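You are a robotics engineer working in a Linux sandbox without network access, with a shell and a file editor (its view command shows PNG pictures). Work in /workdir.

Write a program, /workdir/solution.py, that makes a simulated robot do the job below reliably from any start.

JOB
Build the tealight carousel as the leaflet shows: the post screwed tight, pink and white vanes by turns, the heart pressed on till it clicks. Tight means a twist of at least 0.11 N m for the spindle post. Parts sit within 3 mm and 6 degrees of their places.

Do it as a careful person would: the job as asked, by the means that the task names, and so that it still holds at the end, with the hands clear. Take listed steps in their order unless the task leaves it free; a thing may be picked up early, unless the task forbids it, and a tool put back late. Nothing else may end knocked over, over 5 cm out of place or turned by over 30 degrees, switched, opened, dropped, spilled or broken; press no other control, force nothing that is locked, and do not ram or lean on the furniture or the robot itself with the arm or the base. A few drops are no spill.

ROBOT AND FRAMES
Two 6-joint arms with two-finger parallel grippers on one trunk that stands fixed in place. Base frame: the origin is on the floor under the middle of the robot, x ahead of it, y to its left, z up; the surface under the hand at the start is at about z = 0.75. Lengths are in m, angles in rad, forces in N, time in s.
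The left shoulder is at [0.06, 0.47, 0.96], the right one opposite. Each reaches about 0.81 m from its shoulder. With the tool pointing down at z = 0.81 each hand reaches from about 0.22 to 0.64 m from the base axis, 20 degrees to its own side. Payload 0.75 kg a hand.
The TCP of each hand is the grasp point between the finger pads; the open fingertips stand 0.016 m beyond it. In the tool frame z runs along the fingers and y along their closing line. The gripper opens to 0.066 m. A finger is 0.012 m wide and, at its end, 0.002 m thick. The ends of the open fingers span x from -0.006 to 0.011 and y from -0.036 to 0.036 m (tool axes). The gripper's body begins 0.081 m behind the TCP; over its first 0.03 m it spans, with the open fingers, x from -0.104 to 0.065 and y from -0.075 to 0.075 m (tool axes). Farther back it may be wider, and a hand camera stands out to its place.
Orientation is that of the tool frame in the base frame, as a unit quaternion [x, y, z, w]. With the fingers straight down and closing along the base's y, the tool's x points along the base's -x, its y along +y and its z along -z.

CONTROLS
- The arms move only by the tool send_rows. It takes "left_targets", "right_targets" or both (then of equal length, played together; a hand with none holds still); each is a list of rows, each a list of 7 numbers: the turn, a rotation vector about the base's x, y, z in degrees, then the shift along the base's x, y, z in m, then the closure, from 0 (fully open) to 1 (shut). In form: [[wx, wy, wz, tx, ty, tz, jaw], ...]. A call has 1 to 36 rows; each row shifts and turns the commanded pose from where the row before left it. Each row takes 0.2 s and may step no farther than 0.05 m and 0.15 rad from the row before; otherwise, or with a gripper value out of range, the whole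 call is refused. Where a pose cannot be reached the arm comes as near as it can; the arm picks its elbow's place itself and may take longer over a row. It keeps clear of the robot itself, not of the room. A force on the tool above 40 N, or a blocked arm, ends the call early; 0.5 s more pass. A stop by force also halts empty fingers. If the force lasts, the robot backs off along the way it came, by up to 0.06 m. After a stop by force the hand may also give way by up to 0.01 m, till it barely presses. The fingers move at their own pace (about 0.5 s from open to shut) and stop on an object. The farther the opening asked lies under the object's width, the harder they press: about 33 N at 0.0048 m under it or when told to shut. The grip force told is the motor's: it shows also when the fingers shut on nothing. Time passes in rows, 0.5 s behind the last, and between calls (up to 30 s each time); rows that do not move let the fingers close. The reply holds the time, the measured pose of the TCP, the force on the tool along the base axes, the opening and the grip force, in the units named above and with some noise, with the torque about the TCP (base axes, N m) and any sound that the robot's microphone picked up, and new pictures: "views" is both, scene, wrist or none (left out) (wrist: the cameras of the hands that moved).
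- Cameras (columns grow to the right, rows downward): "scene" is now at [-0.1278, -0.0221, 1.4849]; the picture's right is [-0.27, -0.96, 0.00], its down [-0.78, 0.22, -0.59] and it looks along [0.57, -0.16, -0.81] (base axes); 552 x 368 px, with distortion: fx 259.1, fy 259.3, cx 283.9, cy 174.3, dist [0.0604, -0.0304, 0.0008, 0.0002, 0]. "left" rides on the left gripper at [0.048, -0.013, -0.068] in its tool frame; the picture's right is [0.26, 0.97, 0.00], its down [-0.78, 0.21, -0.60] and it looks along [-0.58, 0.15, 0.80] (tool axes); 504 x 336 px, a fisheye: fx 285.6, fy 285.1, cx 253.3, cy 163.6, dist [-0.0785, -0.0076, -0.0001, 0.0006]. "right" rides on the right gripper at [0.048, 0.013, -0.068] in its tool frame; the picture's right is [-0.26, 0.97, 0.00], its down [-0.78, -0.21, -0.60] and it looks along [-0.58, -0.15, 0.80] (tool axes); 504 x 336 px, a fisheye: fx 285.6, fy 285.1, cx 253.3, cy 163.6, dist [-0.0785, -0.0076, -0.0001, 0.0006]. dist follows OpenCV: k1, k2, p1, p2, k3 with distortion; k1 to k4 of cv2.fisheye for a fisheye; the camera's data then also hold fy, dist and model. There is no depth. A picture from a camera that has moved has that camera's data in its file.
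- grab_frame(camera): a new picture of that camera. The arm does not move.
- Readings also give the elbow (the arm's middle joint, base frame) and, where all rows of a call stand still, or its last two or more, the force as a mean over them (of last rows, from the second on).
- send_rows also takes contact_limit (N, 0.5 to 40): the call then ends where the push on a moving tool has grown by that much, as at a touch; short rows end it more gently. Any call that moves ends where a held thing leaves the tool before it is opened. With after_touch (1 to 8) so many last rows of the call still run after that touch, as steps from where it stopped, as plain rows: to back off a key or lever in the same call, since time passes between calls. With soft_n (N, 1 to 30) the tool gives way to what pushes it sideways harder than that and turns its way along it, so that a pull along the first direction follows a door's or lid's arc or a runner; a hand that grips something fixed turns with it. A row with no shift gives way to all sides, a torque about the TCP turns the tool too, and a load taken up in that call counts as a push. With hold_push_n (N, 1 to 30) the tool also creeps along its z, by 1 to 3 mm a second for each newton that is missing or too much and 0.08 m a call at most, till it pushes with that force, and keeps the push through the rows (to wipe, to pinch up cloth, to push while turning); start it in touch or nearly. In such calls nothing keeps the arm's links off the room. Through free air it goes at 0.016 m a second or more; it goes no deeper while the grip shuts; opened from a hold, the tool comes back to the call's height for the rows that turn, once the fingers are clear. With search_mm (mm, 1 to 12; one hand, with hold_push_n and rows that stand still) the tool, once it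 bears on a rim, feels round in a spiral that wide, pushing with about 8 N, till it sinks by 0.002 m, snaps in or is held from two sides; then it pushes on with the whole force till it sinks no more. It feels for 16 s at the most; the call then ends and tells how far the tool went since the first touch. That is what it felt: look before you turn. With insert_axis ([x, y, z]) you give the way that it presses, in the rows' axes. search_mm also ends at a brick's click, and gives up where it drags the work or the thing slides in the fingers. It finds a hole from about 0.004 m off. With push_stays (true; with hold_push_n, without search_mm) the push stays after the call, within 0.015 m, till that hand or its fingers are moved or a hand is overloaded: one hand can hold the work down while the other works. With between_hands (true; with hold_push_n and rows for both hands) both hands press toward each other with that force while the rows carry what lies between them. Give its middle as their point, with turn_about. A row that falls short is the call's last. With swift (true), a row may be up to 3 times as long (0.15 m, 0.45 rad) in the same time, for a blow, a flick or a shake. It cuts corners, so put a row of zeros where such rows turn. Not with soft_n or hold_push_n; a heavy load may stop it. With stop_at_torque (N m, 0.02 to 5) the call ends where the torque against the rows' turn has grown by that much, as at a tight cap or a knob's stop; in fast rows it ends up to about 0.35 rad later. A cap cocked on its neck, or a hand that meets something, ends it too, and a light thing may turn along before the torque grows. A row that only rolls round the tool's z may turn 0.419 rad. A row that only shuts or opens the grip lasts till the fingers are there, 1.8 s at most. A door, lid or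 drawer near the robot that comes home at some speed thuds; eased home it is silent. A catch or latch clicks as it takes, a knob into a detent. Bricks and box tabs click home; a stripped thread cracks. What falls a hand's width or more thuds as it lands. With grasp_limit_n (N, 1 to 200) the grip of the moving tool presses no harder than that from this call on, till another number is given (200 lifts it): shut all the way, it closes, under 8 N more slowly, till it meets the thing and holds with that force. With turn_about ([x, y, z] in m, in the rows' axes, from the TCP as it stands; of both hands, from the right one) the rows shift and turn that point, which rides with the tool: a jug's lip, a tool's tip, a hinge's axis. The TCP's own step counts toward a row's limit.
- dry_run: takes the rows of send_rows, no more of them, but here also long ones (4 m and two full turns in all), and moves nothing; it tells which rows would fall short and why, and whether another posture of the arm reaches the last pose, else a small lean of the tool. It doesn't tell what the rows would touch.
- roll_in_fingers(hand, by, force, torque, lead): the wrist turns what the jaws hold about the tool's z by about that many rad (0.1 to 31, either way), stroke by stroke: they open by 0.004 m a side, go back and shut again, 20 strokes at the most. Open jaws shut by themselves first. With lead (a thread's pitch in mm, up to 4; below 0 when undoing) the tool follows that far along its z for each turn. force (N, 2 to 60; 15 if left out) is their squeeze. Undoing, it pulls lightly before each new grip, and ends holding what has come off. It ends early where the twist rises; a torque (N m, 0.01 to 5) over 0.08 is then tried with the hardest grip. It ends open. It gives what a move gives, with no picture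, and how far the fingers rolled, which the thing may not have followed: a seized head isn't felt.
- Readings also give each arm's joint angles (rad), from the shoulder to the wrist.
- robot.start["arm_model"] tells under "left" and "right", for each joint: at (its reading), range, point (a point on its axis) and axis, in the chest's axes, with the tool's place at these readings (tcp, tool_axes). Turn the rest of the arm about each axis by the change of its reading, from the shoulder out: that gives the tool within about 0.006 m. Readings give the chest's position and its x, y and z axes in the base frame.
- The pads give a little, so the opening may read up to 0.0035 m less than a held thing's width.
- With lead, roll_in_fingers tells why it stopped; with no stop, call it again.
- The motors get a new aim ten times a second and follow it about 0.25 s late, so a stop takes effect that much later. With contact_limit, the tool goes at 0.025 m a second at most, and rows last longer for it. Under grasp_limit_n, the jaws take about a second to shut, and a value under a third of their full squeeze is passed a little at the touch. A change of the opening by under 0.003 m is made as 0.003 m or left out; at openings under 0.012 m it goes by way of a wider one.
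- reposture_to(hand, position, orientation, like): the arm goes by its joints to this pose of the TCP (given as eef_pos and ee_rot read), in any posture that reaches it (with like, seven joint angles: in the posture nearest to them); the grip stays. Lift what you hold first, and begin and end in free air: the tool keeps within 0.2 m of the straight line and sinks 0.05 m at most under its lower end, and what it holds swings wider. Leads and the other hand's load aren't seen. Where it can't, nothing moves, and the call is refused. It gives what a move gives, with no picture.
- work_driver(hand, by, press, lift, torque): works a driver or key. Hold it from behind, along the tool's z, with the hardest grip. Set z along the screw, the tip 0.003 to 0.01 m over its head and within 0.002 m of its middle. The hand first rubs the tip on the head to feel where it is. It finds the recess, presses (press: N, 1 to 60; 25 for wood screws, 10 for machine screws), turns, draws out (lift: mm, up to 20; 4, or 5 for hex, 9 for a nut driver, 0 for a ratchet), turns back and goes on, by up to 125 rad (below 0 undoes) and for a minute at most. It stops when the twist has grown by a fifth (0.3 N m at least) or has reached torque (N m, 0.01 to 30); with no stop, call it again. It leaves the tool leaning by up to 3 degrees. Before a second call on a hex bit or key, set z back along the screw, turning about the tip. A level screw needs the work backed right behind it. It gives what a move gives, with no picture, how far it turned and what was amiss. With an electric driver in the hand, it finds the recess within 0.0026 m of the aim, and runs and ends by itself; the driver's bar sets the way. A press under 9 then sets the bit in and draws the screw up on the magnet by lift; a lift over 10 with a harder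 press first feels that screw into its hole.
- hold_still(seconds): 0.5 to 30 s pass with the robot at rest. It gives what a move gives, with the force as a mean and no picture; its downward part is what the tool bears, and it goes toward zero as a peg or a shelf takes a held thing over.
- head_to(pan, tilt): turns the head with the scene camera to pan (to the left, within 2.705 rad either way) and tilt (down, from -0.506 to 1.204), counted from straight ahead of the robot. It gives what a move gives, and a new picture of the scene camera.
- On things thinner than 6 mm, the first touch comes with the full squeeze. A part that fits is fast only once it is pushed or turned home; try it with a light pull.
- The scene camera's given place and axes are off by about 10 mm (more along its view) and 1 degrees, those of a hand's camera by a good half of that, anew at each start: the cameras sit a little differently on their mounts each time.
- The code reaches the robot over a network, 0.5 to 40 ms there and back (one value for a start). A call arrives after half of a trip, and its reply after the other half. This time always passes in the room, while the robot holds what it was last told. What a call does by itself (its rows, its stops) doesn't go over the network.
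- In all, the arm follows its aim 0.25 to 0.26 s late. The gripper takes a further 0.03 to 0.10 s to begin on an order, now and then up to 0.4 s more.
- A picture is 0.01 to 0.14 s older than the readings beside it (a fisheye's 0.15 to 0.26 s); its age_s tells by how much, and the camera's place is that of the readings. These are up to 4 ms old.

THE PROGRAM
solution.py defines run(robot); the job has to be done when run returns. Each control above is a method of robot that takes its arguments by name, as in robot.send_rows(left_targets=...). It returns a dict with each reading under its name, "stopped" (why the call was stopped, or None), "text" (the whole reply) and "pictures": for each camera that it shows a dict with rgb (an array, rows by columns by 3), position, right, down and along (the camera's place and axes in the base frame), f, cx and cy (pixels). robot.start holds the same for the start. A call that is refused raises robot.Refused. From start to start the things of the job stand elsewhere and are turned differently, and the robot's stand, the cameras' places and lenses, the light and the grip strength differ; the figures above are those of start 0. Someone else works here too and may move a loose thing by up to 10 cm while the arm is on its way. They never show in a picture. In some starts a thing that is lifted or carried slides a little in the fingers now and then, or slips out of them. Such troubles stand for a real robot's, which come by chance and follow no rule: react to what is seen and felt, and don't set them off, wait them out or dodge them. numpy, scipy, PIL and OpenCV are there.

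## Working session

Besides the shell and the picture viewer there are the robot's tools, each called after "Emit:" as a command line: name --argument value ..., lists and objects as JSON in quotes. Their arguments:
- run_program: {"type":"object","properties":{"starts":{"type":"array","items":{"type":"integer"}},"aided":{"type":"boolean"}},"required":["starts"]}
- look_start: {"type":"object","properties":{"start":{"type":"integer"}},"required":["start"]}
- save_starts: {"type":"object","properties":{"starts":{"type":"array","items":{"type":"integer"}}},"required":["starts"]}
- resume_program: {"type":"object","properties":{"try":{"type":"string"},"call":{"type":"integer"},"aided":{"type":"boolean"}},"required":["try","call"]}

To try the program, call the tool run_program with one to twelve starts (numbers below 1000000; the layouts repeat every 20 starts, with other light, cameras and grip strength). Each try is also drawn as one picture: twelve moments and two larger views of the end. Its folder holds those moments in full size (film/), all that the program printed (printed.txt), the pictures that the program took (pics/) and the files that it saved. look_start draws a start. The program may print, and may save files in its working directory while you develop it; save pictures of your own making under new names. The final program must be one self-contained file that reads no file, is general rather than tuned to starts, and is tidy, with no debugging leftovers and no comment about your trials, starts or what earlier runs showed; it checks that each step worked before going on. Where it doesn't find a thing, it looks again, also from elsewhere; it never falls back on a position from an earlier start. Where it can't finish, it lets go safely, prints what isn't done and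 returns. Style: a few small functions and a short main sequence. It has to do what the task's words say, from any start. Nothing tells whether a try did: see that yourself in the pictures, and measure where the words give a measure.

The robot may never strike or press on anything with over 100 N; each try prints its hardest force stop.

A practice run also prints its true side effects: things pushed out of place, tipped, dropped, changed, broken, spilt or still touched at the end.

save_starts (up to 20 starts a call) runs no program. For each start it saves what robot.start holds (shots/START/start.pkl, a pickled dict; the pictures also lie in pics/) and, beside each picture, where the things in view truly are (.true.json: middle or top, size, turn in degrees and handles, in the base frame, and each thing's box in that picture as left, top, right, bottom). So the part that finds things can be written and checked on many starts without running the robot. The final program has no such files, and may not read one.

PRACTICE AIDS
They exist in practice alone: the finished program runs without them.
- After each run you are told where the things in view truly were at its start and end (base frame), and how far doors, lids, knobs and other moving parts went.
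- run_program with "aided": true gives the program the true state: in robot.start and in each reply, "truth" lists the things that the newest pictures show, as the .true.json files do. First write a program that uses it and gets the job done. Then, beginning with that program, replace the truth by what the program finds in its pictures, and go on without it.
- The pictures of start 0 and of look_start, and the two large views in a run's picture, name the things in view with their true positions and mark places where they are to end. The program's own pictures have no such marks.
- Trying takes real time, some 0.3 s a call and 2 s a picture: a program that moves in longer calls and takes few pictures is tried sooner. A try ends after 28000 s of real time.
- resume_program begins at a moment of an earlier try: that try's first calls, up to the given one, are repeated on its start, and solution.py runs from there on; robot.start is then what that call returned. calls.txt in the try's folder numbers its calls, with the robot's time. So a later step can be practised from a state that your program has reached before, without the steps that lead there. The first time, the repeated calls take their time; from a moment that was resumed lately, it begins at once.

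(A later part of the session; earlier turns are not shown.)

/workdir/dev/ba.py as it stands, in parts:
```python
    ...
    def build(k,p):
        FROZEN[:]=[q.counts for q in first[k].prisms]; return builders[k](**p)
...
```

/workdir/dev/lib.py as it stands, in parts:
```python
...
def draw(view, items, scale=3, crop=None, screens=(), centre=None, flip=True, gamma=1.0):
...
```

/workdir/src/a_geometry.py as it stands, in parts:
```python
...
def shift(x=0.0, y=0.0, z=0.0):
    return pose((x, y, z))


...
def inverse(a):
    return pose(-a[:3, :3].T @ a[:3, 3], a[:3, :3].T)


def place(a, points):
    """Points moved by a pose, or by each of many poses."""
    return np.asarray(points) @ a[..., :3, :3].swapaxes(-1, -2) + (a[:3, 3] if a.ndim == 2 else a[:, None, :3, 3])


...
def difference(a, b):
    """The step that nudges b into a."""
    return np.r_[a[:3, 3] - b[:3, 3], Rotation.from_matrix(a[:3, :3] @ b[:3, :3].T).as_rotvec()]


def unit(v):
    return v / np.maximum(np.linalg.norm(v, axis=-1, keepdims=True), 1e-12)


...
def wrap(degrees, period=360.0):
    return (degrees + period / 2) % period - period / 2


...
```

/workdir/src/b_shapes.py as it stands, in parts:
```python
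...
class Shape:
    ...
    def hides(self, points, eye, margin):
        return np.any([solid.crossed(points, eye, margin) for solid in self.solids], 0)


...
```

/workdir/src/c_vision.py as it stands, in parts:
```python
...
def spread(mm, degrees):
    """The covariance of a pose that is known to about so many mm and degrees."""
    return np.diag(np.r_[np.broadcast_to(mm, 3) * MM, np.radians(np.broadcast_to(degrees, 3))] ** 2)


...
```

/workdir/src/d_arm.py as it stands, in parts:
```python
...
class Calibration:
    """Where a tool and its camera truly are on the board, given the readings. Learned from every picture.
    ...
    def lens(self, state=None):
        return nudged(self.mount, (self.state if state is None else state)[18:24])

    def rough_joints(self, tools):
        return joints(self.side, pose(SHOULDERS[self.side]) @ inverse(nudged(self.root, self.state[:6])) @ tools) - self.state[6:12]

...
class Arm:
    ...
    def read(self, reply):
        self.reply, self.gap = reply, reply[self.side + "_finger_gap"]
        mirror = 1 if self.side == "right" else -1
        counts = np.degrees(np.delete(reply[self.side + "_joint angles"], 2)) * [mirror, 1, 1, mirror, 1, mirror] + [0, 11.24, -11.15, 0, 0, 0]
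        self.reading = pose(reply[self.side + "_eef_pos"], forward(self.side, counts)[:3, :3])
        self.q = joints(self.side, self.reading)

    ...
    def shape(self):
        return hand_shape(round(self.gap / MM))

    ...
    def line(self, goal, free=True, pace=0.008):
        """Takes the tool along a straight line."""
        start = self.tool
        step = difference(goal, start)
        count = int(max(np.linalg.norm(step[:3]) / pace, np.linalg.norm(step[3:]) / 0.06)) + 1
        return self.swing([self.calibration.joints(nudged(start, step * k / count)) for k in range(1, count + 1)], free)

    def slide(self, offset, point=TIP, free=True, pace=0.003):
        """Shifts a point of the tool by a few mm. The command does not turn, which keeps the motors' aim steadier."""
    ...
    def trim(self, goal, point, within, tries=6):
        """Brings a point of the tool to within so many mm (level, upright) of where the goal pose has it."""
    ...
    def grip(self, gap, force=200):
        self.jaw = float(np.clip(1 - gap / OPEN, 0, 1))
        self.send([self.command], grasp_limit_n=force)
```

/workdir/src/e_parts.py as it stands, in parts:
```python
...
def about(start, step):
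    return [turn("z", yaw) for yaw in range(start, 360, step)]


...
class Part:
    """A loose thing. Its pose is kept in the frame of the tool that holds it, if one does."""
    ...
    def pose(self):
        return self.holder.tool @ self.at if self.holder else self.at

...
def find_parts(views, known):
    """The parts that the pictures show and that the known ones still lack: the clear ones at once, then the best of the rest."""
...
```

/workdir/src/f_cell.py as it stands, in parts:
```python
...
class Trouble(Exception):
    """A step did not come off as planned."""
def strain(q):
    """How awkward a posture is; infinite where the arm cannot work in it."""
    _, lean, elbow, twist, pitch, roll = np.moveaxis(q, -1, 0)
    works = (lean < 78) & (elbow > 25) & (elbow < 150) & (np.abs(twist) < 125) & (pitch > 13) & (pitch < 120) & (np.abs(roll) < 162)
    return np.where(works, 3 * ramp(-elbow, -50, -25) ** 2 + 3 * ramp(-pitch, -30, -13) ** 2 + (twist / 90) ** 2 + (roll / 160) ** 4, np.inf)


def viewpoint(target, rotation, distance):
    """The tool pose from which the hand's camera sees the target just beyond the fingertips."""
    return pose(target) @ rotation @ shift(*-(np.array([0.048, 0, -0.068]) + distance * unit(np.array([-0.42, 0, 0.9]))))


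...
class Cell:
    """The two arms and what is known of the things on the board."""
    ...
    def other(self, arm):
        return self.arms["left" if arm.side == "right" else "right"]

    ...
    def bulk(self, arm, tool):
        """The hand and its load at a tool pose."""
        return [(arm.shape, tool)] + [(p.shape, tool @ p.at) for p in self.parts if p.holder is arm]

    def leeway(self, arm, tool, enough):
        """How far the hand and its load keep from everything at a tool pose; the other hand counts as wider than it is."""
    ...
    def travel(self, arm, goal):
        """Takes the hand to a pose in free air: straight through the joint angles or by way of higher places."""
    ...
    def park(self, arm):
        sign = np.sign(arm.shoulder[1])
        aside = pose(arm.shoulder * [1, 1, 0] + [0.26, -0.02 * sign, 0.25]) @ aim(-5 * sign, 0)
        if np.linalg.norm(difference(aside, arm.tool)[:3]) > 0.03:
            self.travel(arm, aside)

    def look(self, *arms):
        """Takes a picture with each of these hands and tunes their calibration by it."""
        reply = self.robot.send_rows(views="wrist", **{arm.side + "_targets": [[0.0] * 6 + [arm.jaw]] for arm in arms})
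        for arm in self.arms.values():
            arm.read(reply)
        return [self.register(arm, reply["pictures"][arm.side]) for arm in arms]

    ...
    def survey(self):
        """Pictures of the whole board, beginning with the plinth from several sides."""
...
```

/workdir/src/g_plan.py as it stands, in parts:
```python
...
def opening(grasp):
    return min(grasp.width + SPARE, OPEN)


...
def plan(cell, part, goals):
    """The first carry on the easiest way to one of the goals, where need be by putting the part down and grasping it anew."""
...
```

```bash
cd /workdir && cat src/e_parts.py src/f_cell.py src/g_plan.py
```

```text
# ---------------------------------------------------------------- finding the parts

Grasp = namedtuple("Grasp", "tool width fits")
Kind = namedtuple("Kind", "name shape colour count sure force grasps rests leans yaws")


def pinches(point, width, frames, leans, fits=True, rolls=(0,)):
    """Grasps with the fingertips at a point (mm) of the part. Those that fit serve to set it into its place."""
    return [Grasp(pose(np.multiply(point, MM)) @ frame @ aim(0, lean, roll) @ pose(-TIP), width * MM, fits)
            for frame in frames for lean in leans for roll in rolls]


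def about(start, step):
    return [turn("z", yaw) for yaw in range(start, 360, step)]


def lying(roll, pitch=0):
    return turn("y", pitch) @ turn("x", roll)


LEVEL = [np.eye(4)]
VANE_GRASPS = (pinches((3, 0, 4.5), 9.6, LEVEL, (-46, -38, -30, -22, 22, 30, 38, 46), True, (0, 180))
               + pinches((17, 0, 4.5), 9.6, LEVEL, (-30, -15, 0, 15), False, (0, 180))
               + pinches((17, 0, 8.1), 9.6, [lying(180)], (-15, 0, 15), False, (0, 180))
               + pinches((16, 1.5, 6.3), 12.6, [lying(90)], (-25, -12, 0, 12, 25), False, (0, 180))
               + pinches((16, -1.5, 6.3), 12.6, [lying(-90)], (-15, 0, 15), False, (0, 180)))
HEART_GRASPS = [grasp for sign in (1, -1) for leans, fits in (((36, 44, 52), True), ((70, 85, 100), False))
                for grasp in pinches((0, 1.5 * sign, 8.5), 15.8, [turn("z", 90 * sign)], leans, fits, (0, 180))]
KINDS = {kind.name: kind for kind in (
    Kind("post", POST, "gold", 1, 0.62, 200, pinches((0, 0, 82), 24.2, about(0, 15), (32, 38, 45)), LEVEL, LEVEL, [0]),
    Kind("hub", HUB, "brown", 1, 0.62, 200, pinches((0, 0, 7), 57.2, about(30, 60), (15, 25, 32, 40, 48)), LEVEL, LEVEL, range(0, 60, 15)),
    Kind("heart", HEART, "red", 1, 0.62, 200, HEART_GRASPS, [lying(94), lying(-94)], [lying(94)], range(0, 360, 20)),
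    *[Kind(colour + " vane", VANES[colour], colour, 3, 0.75, 200, VANE_GRASPS, [lying(-38, 11), lying(-74, -6)],
           [lying(roll) for roll in range(-165, 180, 30)], range(0, 360, 15)) for colour in VANES],
    Kind("tealight", TEALIGHT, "wax", 4, 0.82, 12, pinches((0, 0, 10.5), 38, about(0, 20), (0, 12, 24, 34)), LEVEL, LEVEL, [0]))}


def grounded(shape, at):
    """The pose raised or lowered till the shape just touches the board."""
    return shift(z=-place(at, shape.corners)[:, 2].min()) @ at


def seeds(views, kind, count):
    """The small spots on and round the board that have the part's colour in most pictures."""
    grid = np.mgrid[-260:221:4, -480:481:4].transpose(1, 2, 0) * MM
    merit, found = np.zeros(grid.shape[:2]), []
    for height in (60 * MM,) if kind.name == "post" else (3 * MM, 14 * MM, 26 * MM):
        evidence = np.array([view.evidence(kind.colour, np.dstack([grid, np.full(grid.shape[:2], height)])) for view in views])
        agreement = cv2.GaussianBlur(evidence.sum(0) / (np.abs(evidence).sum(0) + 1), (0, 0), 1.0)
        merit = np.maximum(merit, np.minimum(cv2.morphologyEx(agreement, cv2.MORPH_TOPHAT, np.ones((14, 14))), agreement + 0.7))
    merit[(grid[..., 0] > 0.19) | (np.linalg.norm(grid, axis=2) < 92 * MM) & (kind.colour in ("white", "wax", "gold"))] = 0
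    while len(found) < count and merit.max() > 0.3:
        peak = np.argmax(merit)
        blobs = cv2.connectedComponents((merit > 0.55 * merit.max()).astype(np.uint8))[1]
        away = np.linalg.norm(grid - grid.reshape(-1, 2)[peak], axis=2)
        found.append(grid[(blobs == blobs.flat[peak]) & (away < 1.6 * kind.shape.radius)].mean(0))
        merit[np.minimum(away, np.linalg.norm(grid - found[-1], axis=2)) < 25 * MM] = 0
    return found


def weigh(views, kind, guess):
    """The fit from this guess and its merit."""
    found = fit(views, kind.shape, guess, spread(4, 10), (10, 7, 5, 3, 2), [(KIT, np.eye(4))])
    sunk = ramp(-clearance(kind.shape, found.pose, ROOM, np.eye(4), 0), 2 * MM, 6 * MM)
    return (1 - 0.7 * sunk) * found.support ** 3 * coverage(views, kind.shape, found.pose[None])[0] / max(len(views), 1), kind, found


def examine(views, kind, spot):
    """The poses in which a part of this kind best explains what the pictures show round a spot."""
    views = [view for view in views if view.shows(np.array([[*spot, 0.015]]))[0]]
    views = sorted(views, key=lambda view: np.linalg.norm(view.pose[:2, 3] - spot))[:5]
    middle = np.concatenate([spots for colour, spots, _ in kind.shape.skin if colour == kind.colour]).mean(0)
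    poses = [turn("z", yaw) @ lean for lean in kind.leans for yaw in kind.yaws]
    poses = np.array([shift(*spot - place(at, middle)[:2]) @ grounded(kind.shape, at) for at in poses])
    scores, options = coverage(views, kind.shape, poses), []
    for attempt in range(8):
        if views and np.isfinite(scores.max()) and (attempt < 2 or 0.22 < max(option[2].support for option in options) < 0.8):
            guess = poses[np.argmax(scores)]
            scores[np.einsum("ijk,jk->i", poses[:, :3, :3], guess[:3, :3]) > 2.2] = -np.inf
            at = search(lambda trials: coverage(views, kind.shape, trials @ pose(-middle)), guess @ pose(middle), spread(7, 12), 6, 80)
            options.append(weigh(views, kind, at @ pose(-middle)))
            if "vane" in kind.name and options[-1][2].support > 0.45:
                options.append(weigh(views, kind, options[-1][2].pose @ shift(z=12.8 * MM) @ turn("x", 180)))
    return options


class Part:
    """A loose thing. Its pose is kept in the frame of the tool that holds it, if one does."""

    def __init__(self, kind, at):
        self.kind, self.shape, self.at, self.holder, self.done = kind, kind.shape, at, None, False

    @property
    def pose(self):
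        return self.holder.tool @ self.at if self.holder else self.at

    @property
    def middle(self):
        return place(self.pose, self.shape.middle)

    def put(self, at, holder=None):
        self.at, self.holder = inverse(holder.tool) @ at if holder else at, holder


def find_parts(views, known):
    """The parts that the pictures show and that the known ones still lack: the clear ones at once, then the best of the rest."""
    def lacking(kind):
        return kind.count - sum(part.kind is kind for part in parts)

    def admit(options, slack):
        for merit, kind, found in sorted(options, key=lambda option: -option[0]):
            new = Part(kind, found.pose)
            if merit > 0 and found.support > kind.sure - slack and lacking(kind) and all(np.linalg.norm(new.middle - p.middle) > 0.024 for p in parts):
                new.found = merit, found
                parts.append(new)

    parts, unclear = list(known), []
    for kind in filter(lacking, KINDS.values()):
        for spot in seeds(views, kind, 20):
            taken = [np.linalg.norm(place(p.pose, p.shape.points)[:, :2] - spot, axis=1).min() < 0.012 for p in parts if p.kind is kind]
            if lacking(kind) and not any(taken):
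                options = examine(views, kind, spot)
                admit(options, 0.0)
                unclear += options
    admit(unclear, 0.12)
    return parts[len(known):]


# ---------------------------------------------------------------- the work cell (frame: the board's top under the plinth's middle)

class Trouble(Exception):
    """A step did not come off as planned."""


def strain(q):
    """How awkward a posture is; infinite where the arm cannot work in it."""
    _, lean, elbow, twist, pitch, roll = np.moveaxis(q, -1, 0)
    works = (lean < 78) & (elbow > 25) & (elbow < 150) & (np.abs(twist) < 125) & (pitch > 13) & (pitch < 120) & (np.abs(roll) < 162)
    return np.where(works, 3 * ramp(-elbow, -50, -25) ** 2 + 3 * ramp(-pitch, -30, -13) ** 2 + (twist / 90) ** 2 + (roll / 160) ** 4, np.inf)


def viewpoint(target, rotation, distance):
    """The tool pose from which the hand's camera sees the target just beyond the fingertips."""
    return pose(target) @ rotation @ shift(*-(np.array([0.048, 0, -0.068]) + distance * unit(np.array([-0.42, 0, 0.9]))))


def find_board(view, guess, doubt):
    """The pose near guess that puts the teal board and the gap of its plinth where the picture has them."""
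    grid = np.mgrid[-232:193:14, -420:421:14].reshape(2, -1).T
    radius = np.linalg.norm(grid, axis=1)
    spots = np.c_[grid, 12.0 * (radius < 84)] * MM
    weights = np.where((np.abs(grid - [-20, 0]) < [170, 380]).all(1) & (radius > 84), 1.0, -1.0) * np.where(np.abs(radius - 84) < 30, 3, 1)
    return search(lambda poses: view.evidence("teal", place(poses, spots)) @ weights, guess, doubt, 8, 300)


class Cell:
    """The two arms and what is known of the things on the board."""

    def __init__(self, robot):
        self.robot, self.parts = robot, []
        picture = robot.head_to(pan=0.0, tilt=0.9)["pictures"]["scene"]
        view = View(picture, camera_of(picture))
        self.board = board = find_board(view, shift(0.5, 0, 0.759), spread((70, 100, 0.1), (0.01, 0.01, 8)))
        self.arms = {side: Arm(robot, side, board) for side in SHOULDERS}

    def other(self, arm):
        return self.arms["left" if arm.side == "right" else "right"]

    def room_for(self, shape, at, enough, ignoring=()):
        things = [(ROOM, np.eye(4)), (KIT, np.eye(4))] + [(p.shape, p.pose) for p in self.parts if p not in ignoring and not p.holder]
        for thing in things:
            enough = clearance(shape, at, *thing, enough)
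        return enough

    def bulk(self, arm, tool):
        """The hand and its load at a tool pose."""
        return [(arm.shape, tool)] + [(p.shape, tool @ p.at) for p in self.parts if p.holder is arm]

    def leeway(self, arm, tool, enough):
        """How far the hand and its load keep from everything at a tool pose; the other hand counts as wider than it is."""
        other = self.other(arm)
        for load in self.bulk(arm, tool):
            enough = self.room_for(*load, enough)
            for thing in self.bulk(other, other.tool):
                enough = clearance(*load, *thing, enough + 0.025) - 0.025
        return enough

    def travel(self, arm, goal):
        """Takes the hand to a pose in free air: straight through the joint angles or by way of higher places."""
        def above(tool, height):
            inward = unit((arm.shoulder - tool[:3, 3]) * [1, 1, 0])
            options = [arm.calibration.joints(pose(height * UP + k * inward) @ tool) for k in (0, 0.02, 0.05, 0.1)]
            return next((q for q in options if q[2] > 25), options[-1])

        def passable(path, margin):
            return all(self.leeway(arm, arm.calibration.tool(q), margin + MM) >= margin for start, end in zip(path, path[1:])
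                       for q in np.linspace(start, end, int(np.abs(end - start).max() / 2.5) + 2)[1:])

        ends = min(self.leeway(arm, tool, 0.02) for tool in (arm.tool, goal))
        heights = sorted(itertools.product((0, 0.04, 0.09, 0.16), repeat=2), key=sum)
        for margin, (first, last) in itertools.product((ends - 3 * MM, min(ends - 3 * MM, 6 * MM)), heights):
            path = [arm.q] + [above(tool, h) for tool, h in ((arm.tool, first), (goal, last)) if h] + [arm.calibration.joints(goal)]
            if passable(path, margin):
                if not arm.swing(path[1:]):
                    raise Trouble("the %s arm was stopped on its way" % arm.side)
                return
        raise Trouble("the %s arm finds no free way" % arm.side)

    def park(self, arm):
        sign = np.sign(arm.shoulder[1])
        aside = pose(arm.shoulder * [1, 1, 0] + [0.26, -0.02 * sign, 0.25]) @ aim(-5 * sign, 0)
        if np.linalg.norm(difference(aside, arm.tool)[:3]) > 0.03:
            self.travel(arm, aside)

    def look(self, *arms):
        """Takes a picture with each of these hands and tunes their calibration by it."""
        reply = self.robot.send_rows(views="wrist", **{arm.side + "_targets": [[0.0] * 6 + [arm.jaw]] for arm in arms})
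        for arm in self.arms.values():
            arm.read(reply)
        return [self.register(arm, reply["pictures"][arm.side]) for arm in arms]

    def register(self, arm, picture):
        view, known = View(picture, np.eye(4)), arm.calibration
        if known.pictures < 6 and arm.gap > 0.06:
            known.learn(view, arm.shape, known.lens, (5, 3, 2) if known.pictures else (30, 20, 12, 8, 5, 3, 2))

        def camera(state):
            return known.tool(arm.q, state) @ known.lens(state)

        view.pose = camera(known.state)
        view.screens = [(a.shape, a.tool) for a in self.arms.values()] + [(p.shape, p.pose) for p in self.parts]
        if not known.pictures:
            doubt = known.doubt
            known.learn(view, KIT, camera, (12, 8, 5, 3, 2), find_board(view, np.eye(4), 3 * known.expected(camera)[1]))
            known.doubt = doubt
        view.found = known.learn(view, KIT, camera, (16, 12, 8, 5, 3, 2) if known.pictures < 4 else (5, 3, 2))
        view.screens = [(a.shape, a.tool) for a in self.arms.values()]
        known.pictures += view.found.support > 0.3
        return view

    def survey(self):
        """Pictures of the whole board, beginning with the plinth from several sides."""
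        views = []
        for arm in self.arms.values():
            self.park(self.other(arm))
            sign, towards = np.sign(arm.shoulder[1]), heading(-arm.shoulder)
            stations = [(0, 0, towards, 18, 0, 0.27), (0, 0, towards, 25, 60, 0.25), (0, 0, towards + 25 * sign, 20, -60, 0.25),
                        (-140, 90, towards / 2, -8, 0, 0.27), (-130, 280, 0, -10, 0, 0.27), (-30, 340, -50 * sign, -15, 0, 0.27),
                        (40, 310, 0, -5, 0, 0.27), (-10, 180, towards, -5, 0, 0.27), (70, 110, towards, 12, 0, 0.28)]
            for x, y, azimuth, tilt, roll, distance in stations:
                options = [viewpoint([x * MM, sign * y * MM, 0], aim(azimuth, tilt + more, roll), distance) for more in (0, 6, 12, 20)]
                self.travel(arm, next(tool for tool in options if strain(arm.calibration.joints(tool)) < 3))
                views += self.look(arm)
        return views


# ---------------------------------------------------------------- choosing grasps

SPARE = 0.011
Carry = namedtuple("Carry", "arm grasp to final")


def opening(grasp):
    return min(grasp.width + SPARE, OPEN)


def resting_places(cell, part):
    """Poses on free spots of the board in which the part could be put down for a new grasp."""
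    shape, places = part.shape, []
    things = np.concatenate([KIT.points[KIT.points[:, 2] > MM]] + [place(p.pose, p.shape.points) for p in cell.parts if p is not part])
    for spot in itertools.product(np.arange(-0.14, 0.101, 0.04), np.arange(-0.32, 0.321, 0.04)):
        if np.linalg.norm(spot) > 0.1 and np.linalg.norm(things[:, :2] - spot, axis=1).min() > shape.radius + 0.006:
            for at in (yaw @ rest for rest in part.kind.rests for yaw in about(0, 20)):
                places.append(shift(*spot - place(at, shape.middle)[:2]) @ grounded(shape, at))
    return places


def plan(cell, part, goals):
    """The first carry on the easiest way to one of the goals, where need be by putting the part down and grasping it anew."""
    holds = list(itertools.product(cell.arms.values(), part.kind.grasps))
    for places, margin in (([], 4 * MM), (resting_places(cell, part), 4 * MM), (resting_places(cell, part), MM)):
        poses = np.array([part.pose, *goals, *places])
        final = np.isin(np.arange(len(poses)), np.arange(len(goals)) + 1)
        costs = np.empty((len(poses), len(holds)))
        for h, (arm, grasp) in enumerate(holds):
            tools = poses @ grasp.tool
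            low = place(tools, hand_shape(round(opening(grasp) / MM)).corners)[..., 2].min(1) < np.where(np.arange(len(poses)), margin, -0.009)
            costs[:, h] = np.where(low | (final & (not grasp.fits)), np.inf, strain(arm.calibration.rough_joints(tools)))
        checked = set()
        while route := easiest(costs, final):
            unchecked = [step for step in route if step not in checked]
            if not unchecked:
                return Carry(*holds[route[1][1]], poses[route[1][0]], final[route[1][0]])
            for p, h in unchecked:
                grasp, need = holds[h][1], min(margin, MM) if final[p] else margin
                hand = hand_shape(round(opening(grasp) / MM))
                checked.add((p, h))
                if any(cell.room_for(hand, poses[p] @ grasp.tool @ shift(z=-back), 2 * need, [part]) < need for back in (0, 0.012, 0.03)):
                    costs[p, h] = np.inf
                    break
    raise Trouble("no grasp takes the %s to its place" % part.kind.name)


def easiest(costs, final, carries=4):
    """The cheapest chain of (pose, hold) pairs that leads from the first pose to a final one."""
    ahead = [np.where(final, 0.0, np.inf)]
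    for _ in range(carries):
        ahead.append(np.minimum(ahead[0], (costs + (costs + ahead[-1][:, None]).min(0)).min(1) + 4))
    p, route = 0, []
    while np.isfinite(ahead.pop()[p]) and not final[p]:
        totals = costs[p] + costs + ahead[-1][:, None]
        to, h = np.unravel_index(np.argmin(totals), totals.shape)
        route += [(p, h), (to, h)]
        p = to
    return route
```

```bash
cd /workdir && cat dev/lib.py dev/wrap.py dev/replay.py dev/t27.py solution.py; ls runs | tail -5; ls start0/pics
```

```text
import glob,pickle,time,json,os
for _f in sorted(glob.glob('/workdir/src/*.py')): exec(compile(open(_f).read(),_f,'exec'))
exec(open('/workdir/dev/plot.py').read())
np.set_printoptions(precision=3, suppress=True, linewidth=200)
def draw(view, items, scale=3, crop=None, screens=(), centre=None, flip=True, gamma=1.0):
    im = cv2.resize((255*(view.rgb/255)**gamma).astype(np.uint8)[..., ::-1], None, fx=scale, fy=scale, interpolation=cv2.INTER_CUBIC)
    allp=[]
    for k,(shape, at) in enumerate(items):
        seen = shape.outline((inverse(at) @ view.pose)[:3, 3]); P=place(at, shape.points[seen]); allp.append(view.project(P))
        px = view.project(P[view.shows(P,screens)]) if len(P) else []
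        for p in (np.array(px) + 0.5) * scale - 0.5:
            cv2.circle(im, tuple(int(x) for x in (p * 16).round()), 14, [(0,255,0),(0,0,255),(255,0,0),(0,255,255)][k%4 if len(items)<5 else 0], -1, cv2.LINE_AA, 4)
    if crop:
        c=(allp[0].min(0)+allp[0].max(0))/2*scale if centre is None else view.project(np.array(centre))*scale
        im=cv2.getRectSubPix(im,crop,(float(c[0]),float(c[1])))
    return np.ascontiguousarray(im[::-1,::-1]) if flip and view.fisheye else im
def cam(p): return pose(p['position'],Rotation.from_matrix(np.c_[p['right'],p['down'],p['along']]).as_matrix())
def rd(r,h): return pose(r[h+'_eef_pos'],Rotation.from_quat(r[h+'_ee_rot']).as_matrix())
exec(open('/workdir/dev/lib.py').read())
T0=time.time()
def log(*a): print(*a,file=open('log.txt','a'))
class Rec:
    """counts calls and keeps the replies"""
    def __init__(s,robot): s.r=robot; s.start=robot.start; s.Refused=robot.Refused; s.n=0; s.last=robot.start; s.truth={}
    def __getattr__(s,k):
        if k.startswith('__'): raise AttributeError(k)
        f=getattr(s.r,k)
        def g(*a,**kw):
            s.n+=1; r=f(*a,**kw)
            if 'time' in r: s.last=r
            if r.get('stopped'): log('  call',s.n,'STOPPED',r['stopped'])
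            return r
        return g
exec(open('/workdir/dev/lib.py').read())
class FakeRobot: pass
def survey_path(n): return f'/workdir/runs/{"013" if n<10 else "014"}_start{n+20}/survey.pkl'
def truth_of(n):
    T={}
    for f in sorted(glob.glob(f'/workdir/shots/{n}/pics/*.true.json')):
        for t in json.load(open(f))['things']: T[(t['name'],tuple(t['centre']))]=t
    c=np.r_[[t['centre'] for t in T.values() if t['name']=='carousel plinth'][0][:2],.759]
    return [dict(t,at=np.array(t['centre'])-c) for t in T.values() if not t['name'].startswith('carousel')],c
def replay(path,verbose=False):
    OUT,MOV,C=pickle.load(open(path,'rb'))[:3]
    cell=Cell.__new__(Cell); cell.parts=[]; rb=FakeRobot(); cell.robot=rb
    cell.board=pose(SHOULDERS['left'])@inverse(C['left'][1]); cell.arms={}
    for h in SHOULDERS:
        o=next(o for o in OUT if o['side']==h); rb.start=dict(o['reply'],pictures={h:o['picture']}); cell.arms[h]=Arm(rb,h,cell.board)
    V=[]
    for o in OUT:
        for a in cell.arms.values():
            q=a.q; a.read(o['reply']); a.calibration.forget(np.linalg.norm(a.q-q))
        arm=cell.arms[o['side']]; v=cell.register(arm,o['picture']); x=arm.calibration.state; V.append(v); v.side=arm.side
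        if verbose: print(arm.side[0],round(v.found.support,2),v.found.count,(difference(v.found.pose,np.eye(4))*1000).round(1),x[6:18].round(2),(x[24:]*1000).round(1))
    return cell,V,OUT,MOV
def views_of(n):
    return [View(p,at,[(hand_shape(round(g/MM*2)/2),T) for g,T in hands]) for p,at,hands in pickle.load(open(f'/workdir/d4/views{n}.pkl','rb'))]
exec(open('/workdir/dev/replay.py').read())
import sys
def fake(n):
    fn=f'/workdir/d4/cell{n}.pkl'
    if not os.path.exists(fn):
        cell=replay(survey_path(n))[0]; pickle.dump({h:(a.calibration.state,a.calibration.root,a.calibration.mount,a.reply) for h,a in cell.arms.items()},open(fn,'wb'))
    D=pickle.load(open(fn,'rb')); cell=Cell.__new__(Cell); cell.arms={}
    for h in SHOULDERS:
        a=Arm.__new__(Arm); a.side=h; a.read(D[h][3]); a.calibration=Calibration(h,np.eye(4),D[h][2]); a.calibration.state,a.calibration.root=D[h][:2]; a.shoulder=a.calibration.root[:3,3]; cell.arms[h]=a
    cell.parts=[Part(KINDS[k],a) for k,a in pickle.load(open(f'/workdir/d4/parts{n}.pkl','rb'))]
    return cell
def do(cell,p,goals):
    s=''
    for k in range(5):
        try: c=plan(cell,p,goals)
        except Trouble: p.done=True; u=p.pose[2]; p.put(goals[0]); return s+'FAIL(%d)'%np.degrees(np.arctan2(u[1],u[2]))
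        s+=c.arm.side[0].upper()+('' if c.final else '>'); st=max(strain(c.arm.calibration.rough_joints(np.array([p.pose@c.grasp.tool,c.to@c.grasp.tool])))); p.put(c.to)
        if st>2: s+='!'
        if c.final: p.done=True; return s
if __name__=='__main__':
  for n in map(int,sys.argv[1:]):
    cell=fake(n); t0=time.time(); out=[]; K=lambda k:[p for p in cell.parts if p.kind.name==k]
    free=list(RINGS)
    for p in K('tealight'):
        out.append(do(cell,p,[r@y for r in free for y in about(0,20)])); free=[r for r in free if np.linalg.norm(r[:3,3]-p.pose[:3,3])>.01]
    out.append('post '+do(cell,K('post')[0],[shift(z=.0203)@y for y in about(0,15)]))
    hub=K('hub')[0]; out.append('hub '+do(cell,hub,[shift(z=.1157)@y for y in about(0,10)]))
    free=list(range(6))
    for name in ('pink vane','white vane'):
        for p in K(name):
            ok=[k for k in free if len(free)==6 or name[0]=='w' or k%2==first%2]
            out.append(name[0]+do(cell,p,[hub.pose@SOCKETS[k] for k in ok])); k=min(ok,key=lambda k:np.linalg.norm((hub.pose@SOCKETS[k])[:3,3]-p.pose[:3,3])); first=k; free.remove(k)
    out.append('heart '+do(cell,K('heart')[0],[shift(z=.146)@y for y in about(0,15)]))
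    print(n,' '.join(out),'%.0fs'%(time.time()-t0),flush=True)
exec(open('/workdir/dev/wrap.py').read())
def run(robot):
    robot=Rec(robot); cell=Cell(robot); rng=np.random.default_rng(0); LOG=[]
    try:
      for arm in cell.arms.values():
        cell.park(cell.other(arm)); s=np.sign(arm.shoulder[1]); az=heading(-arm.shoulder)
        for p,a,t in [([-.03,s*.03,.19],az,38),([-.08,s*.25,.16],az/2,10)]:
          T=pose(p)@aim(a,t); cell.travel(arm,T); q0=arm.q.copy(); c=q0.copy(); L=[]; LOG.append(L)
          for k in range(45):
            if k%3==0: c=q0+rng.uniform(-1,1,6)*[1,1.5,1.5,1,1,1]*(3 if k>=36 else 1)
            else: c=c+np.sign(c-arm.q)*rng.uniform(0,.3,6)*(rng.random(6)<.6)
            C=forward(arm.side,c); t0=time.time()
            r=robot.reposture_to(hand=arm.side,position=C[:3,3].tolist(),orientation=Rotation.from_matrix(C[:3,:3]).as_quat().tolist(),like=list(arm.reply[arm.side+'_joint angles']))
            arm.read(r); L.append((r['time'],c,arm.q,np.array(r[arm.side+'_joint angles']),np.array(r[arm.side+'_ft_force']),time.time()-t0))
            if k<2: log(r['text'])
          arm.command=C
    finally: pickle.dump(LOG,open('log.pkl','wb'))
014_start37
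014_start38
014_start39
015_start1
015_start7
000_left.json
000_left.png
000_right.json
000_right.png
000_scene.json
000_scene.png
```

View /workdir/start0/pics/000_scene.png

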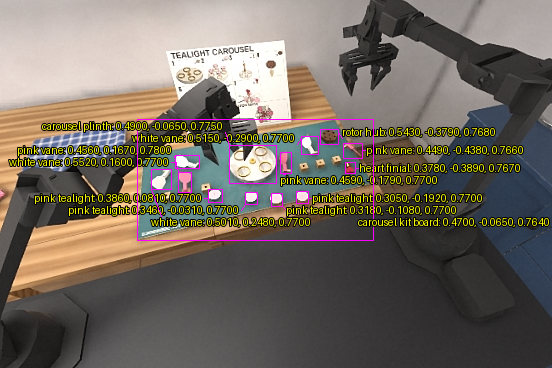

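```bash
cd /workdir && ls start0 start0/* runs/014_start30 runs/014_start30/* | head -60; cat shots/0/pics/000_scene.true.json | python3 -c "
import json,sys
d=json.load(sys.stdin)
for k,v in d.items():
    if k!='things': print(k,v)
for t in d['things']: print(t)
"
```

```text
runs/014_start30/calls.txt
runs/014_start30/film.png
runs/014_start30/log.txt
runs/014_start30/printed.txt
runs/014_start30/solution.py
runs/014_start30/survey.pkl

runs/014_start30:
calls.txt
film
film.png
log.txt
pics
printed.txt
solution.py
survey.pkl

runs/014_start30/film:
00_0s.png
01_1s.png
02_13s.png
03_21s.png
04_26s.png
05_33s.png
06_46s.png
07_54s.png
08_60s.png
09_68s.png
10_82s.png
11_82s.png

runs/014_start30/pics:
000_left.json
000_left.png
000_right.json
000_right.png
000_scene.json
000_scene.png
001_scene.json
001_scene.png
005_left.json
005_left.png
007_left.json
007_left.png
011_left.json
011_left.png
014_left.json
014_left.png
016_left.json
016_left.png
019_left.json
019_left.png
021_left.json
021_left.png
024_left.json
024_left.png
026_left.json
026_left.png
030_right.json
030_right.png
time_s 0.0
{'name': 'pink tealight', 'centre': [0.386, 0.081, 0.77], 'size': [0.038, 0.038, 0.023], 'yaw': -117.0, 'tilt': 0, 'foot_top_z': [0.759, 0.782], 'box': [208, 189, 222, 202]}
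{'name': 'pink tealight', 'centre': [0.346, -0.031, 0.77], 'size': [0.038, 0.038, 0.023], 'yaw': -105.0, 'tilt': 0, 'foot_top_z': [0.759, 0.782], 'box': [245, 192, 257, 204]}
{'name': 'pink tealight', 'centre': [0.318, -0.108, 0.77], 'size': [0.038, 0.038, 0.023], 'yaw': -34.0, 'tilt': 0, 'foot_top_z': [0.759, 0.782], 'box': [271, 193, 282, 206]}
{'name': 'pink tealight', 'centre': [0.305, -0.192, 0.77], 'size': [0.038, 0.038, 0.023], 'yaw': 0.0, 'tilt': 0, 'foot_top_z': [0.759, 0.782], 'box': [296, 191, 308, 203]}
{'name': 'rotor hub', 'centre': [0.543, -0.379, 0.768], 'size': [0.057, 0.066, 0.018], 'yaw': -10.0, 'tilt': 0, 'foot_top_z': [0.759, 0.777], 'box': [320, 129, 338, 144]}
{'name': 'pink vane', 'centre': [0.459, -0.179, 0.77], 'size': [0.08, 0.037, 0.031], 'yaw': -10.0, 'tilt': 75, 'foot_top_z': [0.744, 0.796], 'box': [280, 152, 291, 173]}
{'name': 'white vane', 'centre': [0.552, 0.16, 0.77], 'size': [0.08, 0.037, 0.031], 'yaw': 55.0, 'tilt': 75, 'foot_top_z': [0.744, 0.796], 'box': [175, 155, 199, 168]}
{'name': 'pink vane', 'centre': [0.456, 0.167, 0.78], 'size': [0.08, 0.037, 0.031], 'yaw': 0.0, 'tilt': 2, 'foot_top_z': [0.763, 0.797], 'box': [178, 172, 191, 192]}
{'name': 'white vane', 'centre': [0.515, -0.29, 0.77], 'size': [0.08, 0.037, 0.031], 'yaw': 7.0, 'tilt': 75, 'foot_top_z': [0.744, 0.796], 'box': [301, 136, 318, 154]}
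{'name': 'pink vane', 'centre': [0.449, -0.438, 0.766], 'size': [0.08, 0.037, 0.031], 'yaw': -162.0, 'tilt': 83, 'foot_top_z': [0.744, 0.788], 'box': [343, 143, 362, 158]}
{'name': 'white vane', 'centre': [0.501, 0.248, 0.77], 'size': [0.08, 0.037, 0.031], 'yaw': 149.0, 'tilt': 75, 'foot_top_z': [0.744, 0.796], 'box': [151, 169, 171, 189]}
{'name': 'spindle post', 'centre': [0.58, 0.085, 0.828], 'size': [0.025, 0.025, 0.138], 'yaw': -90.0, 'tilt': 0, 'foot_top_z': [0.759, 0.897]}
{'name': 'heart finial', 'centre': [0.378, -0.389, 0.767], 'size': [0.03, 0.016, 0.042], 'yaw': -99.0, 'tilt': 95, 'foot_top_z': [0.757, 0.776], 'box': [345, 162, 355, 173]}
{'name': 'carousel kit board', 'centre': [0.47, -0.065, 0.764], 'size': [0.76, 0.34, 0.029], 'yaw': -90.0, 'tilt': 0, 'foot_top_z': [0.75, 0.779], 'box': [137, 119, 373, 240]}
{'name': 'carousel plinth', 'centre': [0.49, -0.065, 0.775], 'size': [0.168, 0.168, 0.033], 'yaw': -90.0, 'tilt': 0, 'foot_top_z': [0.759, 0.792], 'box': [229, 145, 276, 183]}
```

```bash
cd /workdir && cat > src/h_skills.py <<'EOF'


# ---------------------------------------------------------------- handling a part

def sight(cell, views, part, mm, degrees):
    """Corrects the part's pose by these pictures. Returns whether they show it there."""
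    screens = [(KIT, np.eye(4))] + [(p.shape, p.pose) for p in cell.parts if p is not part]
    found = fit(views, part.shape, part.pose, spread(mm, degrees), (12, 8, 5, 3, 2) if mm > 1 else (5, 3, 2), screens)
    show(cell, views, part, found)  # dev
    seen = found.support > part.kind.sure - 0.25 and found.count > 20
    if seen:
        part.put(found.pose, part.holder)
    return seen


def watch(cell, arm, spot, across, distances=(0.16, 0.19, 0.23), tilts=(10, 22, 34, 46)):
    """Takes this hand's camera to a place from which it sees the spot at a good angle to another line of sight."""
    tools = np.array([viewpoint(spot, aim(azimuth, tilt, roll), distance)
                      for azimuth in range(0, 360, 15) for tilt in tilts for roll in (-30, 0, 30) for distance in distances])
    eyes = (tools @ arm.calibration.lens())[:, :3, 3]
    angles = arm.calibration.rough_joints(tools)
    costs = (0.3 * strain(angles) + 3 * (unit(eyes - spot) @ unit(across)) ** 2 + 15 * np.linalg.norm(eyes - spot, axis=1)
             + np.abs(angles - arm.q).max(1) / 150)
    screens = cell.bulk(cell.other(arm), cell.other(arm).tool)[:1] + [(p.shape, p.pose) for p in cell.parts if p.done]
    around = spot + 6 * MM * np.array([[1, 0, 0.3], [-1, 0, 0.3], [0, 1, 0.3], [0, -1, 0.3]])
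    for k in np.argsort(costs)[:np.isfinite(costs).sum()]:
        hidden = np.any([shape.hides(place(inverse(at), around), place(inverse(at), eyes[k]), 0) for shape, at in screens], 0)
        if hidden.sum() < 2 and cell.leeway(arm, tools[k], 0.016) > 0.015:
            return cell.travel(arm, tools[k])
    raise Trouble("the %s hand finds no place to look from" % arm.side)


def pick(cell, part, arm, grasp):
    """Looks at the part from close by, grasps it and lifts it."""
    cell.park(cell.other(arm))
    arm.grip(OPEN)
    watch(cell, arm, part.middle, (part.pose @ grasp.tool)[:3, :3] @ [-0.42, 0, 0.9], tilts=(-20, -5, 10, 25))
    views = cell.look(arm)
    cell.travel(arm, part.pose @ grasp.tool @ shift(z=-0.05))
    views += cell.look(arm)
    if not sight(cell, views, part, 3, 6):
        raise Trouble("the %s is no longer where it was" % part.kind.name)
    tool = part.pose @ grasp.tool
    arm.grip(opening(grasp))
    arm.line(tool @ shift(z=-0.012))
    arm.trim(tool @ shift(z=-0.012), TIP, (1.5, 3))
    arm.line(tool)
    arm.trim(tool, TIP, (1.2, 1.0), 3)
    arm.grip(0, part.kind.force)
    note("gripped", part.kind.name, arm.side, arm.gap, grasp.width, arm.reply[arm.side + "_gripper_force"], difference(arm.tool, tool) * 1000)  # dev
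    if not -5 * MM < arm.gap - grasp.width < 2.5 * MM:
        raise Trouble("the fingers missed the %s" % part.kind.name)
    part.put(part.pose, arm)
    arm.line(shift(z=0.05) @ arm.tool, free=False)
    if not sight(cell, cell.look(arm), part, 2, 3):
        raise Trouble("the %s is not in the hand" % part.kind.name)


def let_go(cell, part, grasp):
    arm = part.holder
    part.put(part.pose)
    arm.grip(opening(grasp))
    arm.line(arm.tool @ shift(z=-0.04), free=False)


def align(cell, part, goal, base, within):
    """Brings the held part to a pose on the base (a part, or None for the plinth), watched by both hands."""
    arm, helper = part.holder, cell.other(part.holder)
    for _ in range(5):
        views = cell.look(arm, helper)
        if base:
            sight(cell, views, base, 1, 3)
            for view in views:
                view.pose = base.pose @ inverse(fit([view], base.shape, base.pose, spread(0.5, 0.1), (3, 2), [(part.shape, part.pose)]).pose) @ view.pose
        if not sight(cell, views, part, 1.5, 3):
            raise Trouble("the %s is not in the hand" % part.kind.name)
        wanted = base.pose @ goal if base else goal
        miss = difference(wanted, part.pose)
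        note("  align", miss[:3] * 1000, np.degrees(miss[3:]))  # dev
        if np.linalg.norm(miss[3:]) > np.radians(1.5):
            arm.line(wanted @ inverse(part.at))
        arm.trim(wanted @ inverse(part.at), part.at[:3, 3], (within, 1.5))
        if np.linalg.norm(miss[:2]) < 1.5 * MM and np.linalg.norm(miss[3:]) < np.radians(1.5):
            return


def seat(cell, part, goal, base, depth, within):
    arm = part.holder
    wanted = base.pose @ goal if base else goal
    cell.travel(arm, shift(z=depth + 0.03) @ wanted @ inverse(part.at))
    arm.line(shift(z=depth + 0.005) @ wanted @ inverse(part.at))
    spot = wanted[:3, 3] + depth * UP
    watch(cell, cell.other(arm), spot, (arm.tool @ arm.calibration.lens())[:3, 3] - spot)
    align(cell, part, shift(z=depth + 0.003) @ goal, base, within)
    for _ in range(3):
        miss = (base.pose @ goal if base else goal)[:3, 3] - part.pose[:3, 3]
        arm.slide(miss - MM * UP, part.at[:3, 3], free=False)
        miss = (base.pose @ goal if base else goal)[:3, 3] - part.pose[:3, 3]
        note("  down", miss * 1000, arm.reply[arm.side + "_ft_force"])  # dev
        if miss[2] > -MM:
            return
EOF
cat > dev/wrap.py <<'EOF'
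exec(open('/workdir/dev/lib.py').read())
T0=time.time()
def log(*a): print(*a,file=open('log.txt','a'))
ROBOT=None
def note(*a):
    log('[%d %.0fs]'%(ROBOT.n,ROBOT.last['time']),*[np.round(x,2) if isinstance(x,(np.ndarray,list)) and not isinstance(x[0],str) else (round(x,4) if isinstance(x,float) else x) for x in a])
NS=[0]
def show(cell,views,part,found):
    NS[0]+=1; os.makedirs('fits',exist_ok=True); d=difference(found.pose,part.pose)
    note('   fit %03d'%NS[0],part.kind.name,'sup %.2f n %d'%(found.support,found.count),d[:3]*1000,np.degrees(d[3:]).round(1),'sd',np.sqrt(np.diag(found.doubt))[:3]*1000)
    scr=[(KIT,np.eye(4))]+[(p.shape,p.pose) for p in cell.parts if p is not part]
    if views: cv2.imwrite('fits/%03d.jpg'%NS[0],np.hstack([draw(v,[(part.shape,found.pose)],3,(480,400),scr) for v in views[:4]]))
class Rec:
    """counts calls and keeps the replies"""
    def __init__(s,robot,n=0):
        global ROBOT; ROBOT=s
        s.r=robot; s.start=robot.start; s.Refused=robot.Refused; s.n=n; s.last=robot.start; s.truth={}
    def __getattr__(s,k):
        if k.startswith('__'): raise AttributeError(k)
        f=getattr(s.r,k)
        def g(*a,**kw):
            s.n+=1; r=f(*a,**kw)
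            if 'time' in r: s.last=r
            if r.get('stopped'): note('STOPPED',r['stopped'])
            for key in r:
                if 'sound' in key and r[key]: note('SOUND',key,r[key])
            return r
        return g
def checkpoint(cell,name=''):
    A={h:({k:v for k,v in a.__dict__.items() if k not in('robot','calibration','reply')},a.calibration.__dict__) for h,a in cell.arms.items()}
    P=[(p.kind.name,p.at,p.holder and p.holder.side,p.done) for p in cell.parts]
    pickle.dump((ROBOT.n,cell.board,A,P),open('ck_%d.pkl'%ROBOT.n,'wb')); note('CHECKPOINT',name)
def restore(robot,path):
    n,board,A,P=pickle.load(open(path,'rb')); cell=Cell.__new__(Cell); cell.robot=Rec(robot,n) if robot else None; cell.board=board; cell.arms={}
    for h,(a,c) in A.items():
        arm=cell.arms[h]=Arm.__new__(Arm); arm.__dict__.update(a); arm.robot=cell.robot; arm.reply=robot and robot.start
        arm.calibration=Calibration.__new__(Calibration); arm.calibration.__dict__.update(c)
    cell.parts=[]
    for k,at,h,done in P:
        p=Part(KINDS[k],at); p.holder=cell.arms.get(h); p.done=done; cell.parts.append(p)
    return cell
def truth(cell,name,reply=None):
    """true poses (board frame needs plinth centre) of things of that name in the last reply"""
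    return [(np.round(t['centre'],4),t['yaw'],t['tilt']) for t in (reply or ROBOT.last).get('truth',[]) if name in t['name']]
EOF
cat > solution.py <<'EOF'
exec(open('/workdir/dev/wrap.py').read())
def run(robot):
    cell=Cell(Rec(robot)); cell.parts=find_parts(cell.survey(),[]); note('found',len(cell.parts)); checkpoint(cell,'survey')
    free=list(RINGS)
    for part in [p for p in cell.parts if p.kind.name=='tealight']:
        c=plan(cell,part,[r@y for r in free for y in about(0,20)]); note('plan',c.arm.side,c.final,part.pose[:3,3]*1000,c.to[:3,3]*1000)
        pick(cell,part,c.arm,c.grasp); seat(cell,part,c.to,None,0.0064,0.5); let_go(cell,part,c.grasp); part.done=True
        free=[r for r in free if np.linalg.norm(r[:3,3]-part.pose[:3,3])>.01]; checkpoint(cell,'tealight')
EOF
```

```text
(no output)
```

Emit:
run_program --starts '[0,3,6]' --aided true

```text
start 0: the program crashed; ended at 134 s after 57 calls; force stops 0; side effects: carousel light is still touched; picture: runs/016_start0/film.png
truly, at the start (base frame, m): pink tealight middle [0.386, 0.081, 0.77], turned -117.0 degrees; pink tealight middle [0.346, -0.031, 0.77], turned -105.0 degrees; pink tealight middle [0.318, -0.108, 0.77], turned -34.0 degrees; pink tealight middle [0.305, -0.192, 0.77], turned 0.0 degrees; rotor hub middle [0.543, -0.379, 0.768], turned -10.0 degrees; pink vane middle [0.459, -0.179, 0.77], turned -10.0 degrees; white vane middle [0.552, 0.16, 0.77], turned 55.0 degrees; pink vane middle [0.456, 0.167, 0.78], turned 0.0 degrees; white vane middle [0.515, -0.29, 0.77], turned 7.0 degrees; pink vane middle [0.449, -0.438, 0.766], turned -162.0 degrees; white vane middle [0.501, 0.248, 0.77], turned 149.0 degrees; spindle post middle [0.58, 0.085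, 0.828], turned -90.0 degrees; heart finial middle [0.378, -0.389, 0.767], turned -99.0 degrees; carousel kit board middle [0.47, -0.065, 0.764], turned -90.0 degrees; carousel plinth middle [0.49, -0.065, 0.775], turned -90.0 degrees
truly, at the end (base frame, m): pink tealight middle [0.386, 0.081, 0.77], turned -117.0 degrees; pink tealight middle [0.453, -0.102, 0.798], turned -116.0 degrees; pink tealight middle [0.318, -0.108, 0.77], turned -34.0 degrees; pink tealight middle [0.305, -0.192, 0.77], turned 0.0 degrees; rotor hub middle [0.543, -0.379, 0.768], turned -10.0 degrees; pink vane middle [0.459, -0.179, 0.77], turned -10.0 degrees; white vane middle [0.552, 0.16, 0.77], turned 55.0 degrees; pink vane middle [0.456, 0.167, 0.78], turned 0.0 degrees; white vane middle [0.515, -0.29, 0.77], turned 7.0 degrees; pink vane middle [0.449, -0.438, 0.766], turned -162.0 degrees; white vane middle [0.501, 0.248, 0.77], turned 149.0 degrees; spindle post middle [0.58, 0.085, 0.828], turned -90.0 degrees; heart finial middle [0.378, -0.389, 0.767], turned -99.0 degrees; carousel plinth middle [0.49, -0.065, 0.775], turned -90.0 degrees; carousel kit board middle [0.47, -0.065, 0.764], turned -90.0 degrees; carousel leaflet middle [0.789, -0.062, 0.883], turned -93.0 degrees
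Traceback (most recent call last):
  File "solution.py", line 7, in run
    pick(cell,part,c.arm,c.grasp); seat(cell,part,c.to,None,0.0064,0.5); let_go(cell,part,c.grasp); part.done=True
                                   ~~~~^^^^^^^^^^^^^^^^^^^^^^^^^^^^^^^^
  File "/workdir/src/h_skills.py", line 94, in seat
    align(cell, part, shift(z=depth + 0.003) @ goal, base, within)
    ~~~~~^^^^^^^^^^^^^^^^^^^^^^^^^^^^^^^^^^^^^^^^^^^^^^^^^^^^^^^^^
  File "/workdir/src/h_skills.py", line 76, in align
    raise Trouble("the %s is not in the hand" % part.kind.name)
<run_path>.Trouble: the tealight is not in the hand

start 3: the program ran to its end; ended at 317 s after 153 calls; force stops 0; side effects: none; picture: runs/016_start3/film.png
truly, at the start (base frame, m): pink tealight middle [0.357, 0.12, 0.77], turned 18.0 degrees; pink tealight middle [0.402, 0.058, 0.77], turned 22.0 degrees; pink tealight middle [0.341, -0.093, 0.768], turned 79.0 degrees; pink tealight middle [0.351, -0.152, 0.77], turned -108.0 degrees; rotor hub middle [0.605, -0.346, 0.768], turned -105.0 degrees; pink vane middle [0.573, -0.143, 0.77], turned -33.0 degrees; white vane middle [0.552, 0.143, 0.77], turned -26.0 degrees; pink vane middle [0.513, 0.235, 0.77], turned -36.0 degrees; white vane middle [0.506, -0.247, 0.78], turned 0.0 degrees; pink vane middle [0.488, -0.367, 0.77], turned -168.0 degrees; white vane middle [0.603, 0.29, 0.77], turned -94.0 degrees; spindle post middle [0.63, 0.135, 0.828], turned -90.0 degrees; heart finial middle [0.428, -0.183, 0.767], turned 176.0 degrees; carousel kit board middle [0.52, -0.015, 0.764], turned -90.0 degrees; carousel plinth middle [0.54, -0.015, 0.775], turned -90.0 degrees
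truly, at the end (base frame, m): pink tealight middle [0.579, -0.052, 0.79], turned -22.0 degrees; pink tealight middle [0.503, -0.052, 0.79], turned 9.0 degrees; pink tealight middle [0.503, 0.023, 0.79], turned 146.0 degrees; pink tealight middle [0.578, 0.023, 0.79], turned -72.0 degrees; rotor hub middle [0.605, -0.346, 0.768], turned -105.0 degrees; pink vane middle [0.573, -0.143, 0.77], turned -33.0 degrees; white vane middle [0.552, 0.143, 0.77], turned -26.0 degrees; pink vane middle [0.513, 0.235, 0.77], turned -36.0 degrees; white vane middle [0.506, -0.247, 0.78], turned 0.0 degrees; pink vane middle [0.488, -0.367, 0.77], turned -168.0 degrees; white vane middle [0.603, 0.29, 0.77], turned -94.0 degrees; spindle post middle [0.63, 0.135, 0.828], turned -90.0 degrees; heart finial middle [0.428, -0.183, 0.767], turned 176.0 degrees; carousel plinth middle [0.54, -0.015, 0.775], turned -90.0 degrees; carousel kit board middle [0.52, -0.015, 0.764], turned -90.0 degrees; carousel leaflet middle [0.832, 0.028, 0.883], turned -92.0 degrees

start 6: the program ran to its end; ended at 331 s after 157 calls; force stops 0; side effects: none; picture: runs/016_start6/film.png
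truly, at the start (base frame, m): pink tealight middle [0.36, 0.165, 0.77], turned -49.0 degrees; pink tealight middle [0.33, 0.075, 0.77], turned 123.0 degrees; pink tealight middle [0.329, 0.008, 0.77], turned 30.0 degrees; pink tealight middle [0.359, -0.069, 0.77], turned 23.0 degrees; rotor hub middle [0.58, -0.301, 0.768], turned -13.0 degrees; pink vane middle [0.47, -0.103, 0.77], turned -172.0 degrees; white vane middle [0.402, 0.233, 0.77], turned 8.0 degrees; pink vane middle [0.551, 0.309, 0.77], turned 85.0 degrees; white vane middle [0.456, -0.197, 0.78], turned 0.0 degrees; pink vane middle [0.481, -0.291, 0.77], turned 86.0 degrees; white vane middle [0.468, 0.36, 0.77], turned -48.0 degrees; spindle post middle [0.58, 0.185, 0.828], turned -90.0 degrees; heart finial middle [0.623, 0.11, 0.767], turned 38.0 degrees; carousel plinth middle [0.49, 0.035, 0.775], turned -90.0 degrees; carousel kit board middle [0.47, 0.035, 0.764], turned -90.0 degrees
truly, at the end (base frame, m): pink tealight middle [0.453, -0.004, 0.79], turned -118.0 degrees; pink tealight middle [0.53, -0.002, 0.791], turned 129.0 degrees; pink tealight middle [0.452, 0.073, 0.79], turned 36.0 degrees; pink tealight middle [0.528, 0.073, 0.79], turned 53.0 degrees; rotor hub middle [0.58, -0.301, 0.768], turned -13.0 degrees; pink vane middle [0.47, -0.103, 0.77], turned -172.0 degrees; white vane middle [0.402, 0.233, 0.77], turned 8.0 degrees; pink vane middle [0.551, 0.309, 0.77], turned 85.0 degrees; white vane middle [0.456, -0.197, 0.78], turned 0.0 degrees; pink vane middle [0.481, -0.291, 0.77], turned 86.0 degrees; white vane middle [0.468, 0.36, 0.77], turned -48.0 degrees; spindle post middle [0.58, 0.185, 0.828], turned -90.0 degrees; heart finial middle [0.623, 0.11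, 0.767], turned 38.0 degrees; carousel plinth middle [0.49, 0.035, 0.775], turned -90.0 degrees; carousel kit board middle [0.47, 0.035, 0.764], turned -90.0 degrees; carousel leaflet middle [0.775, 0.021, 0.883], turned -94.0 degrees
```

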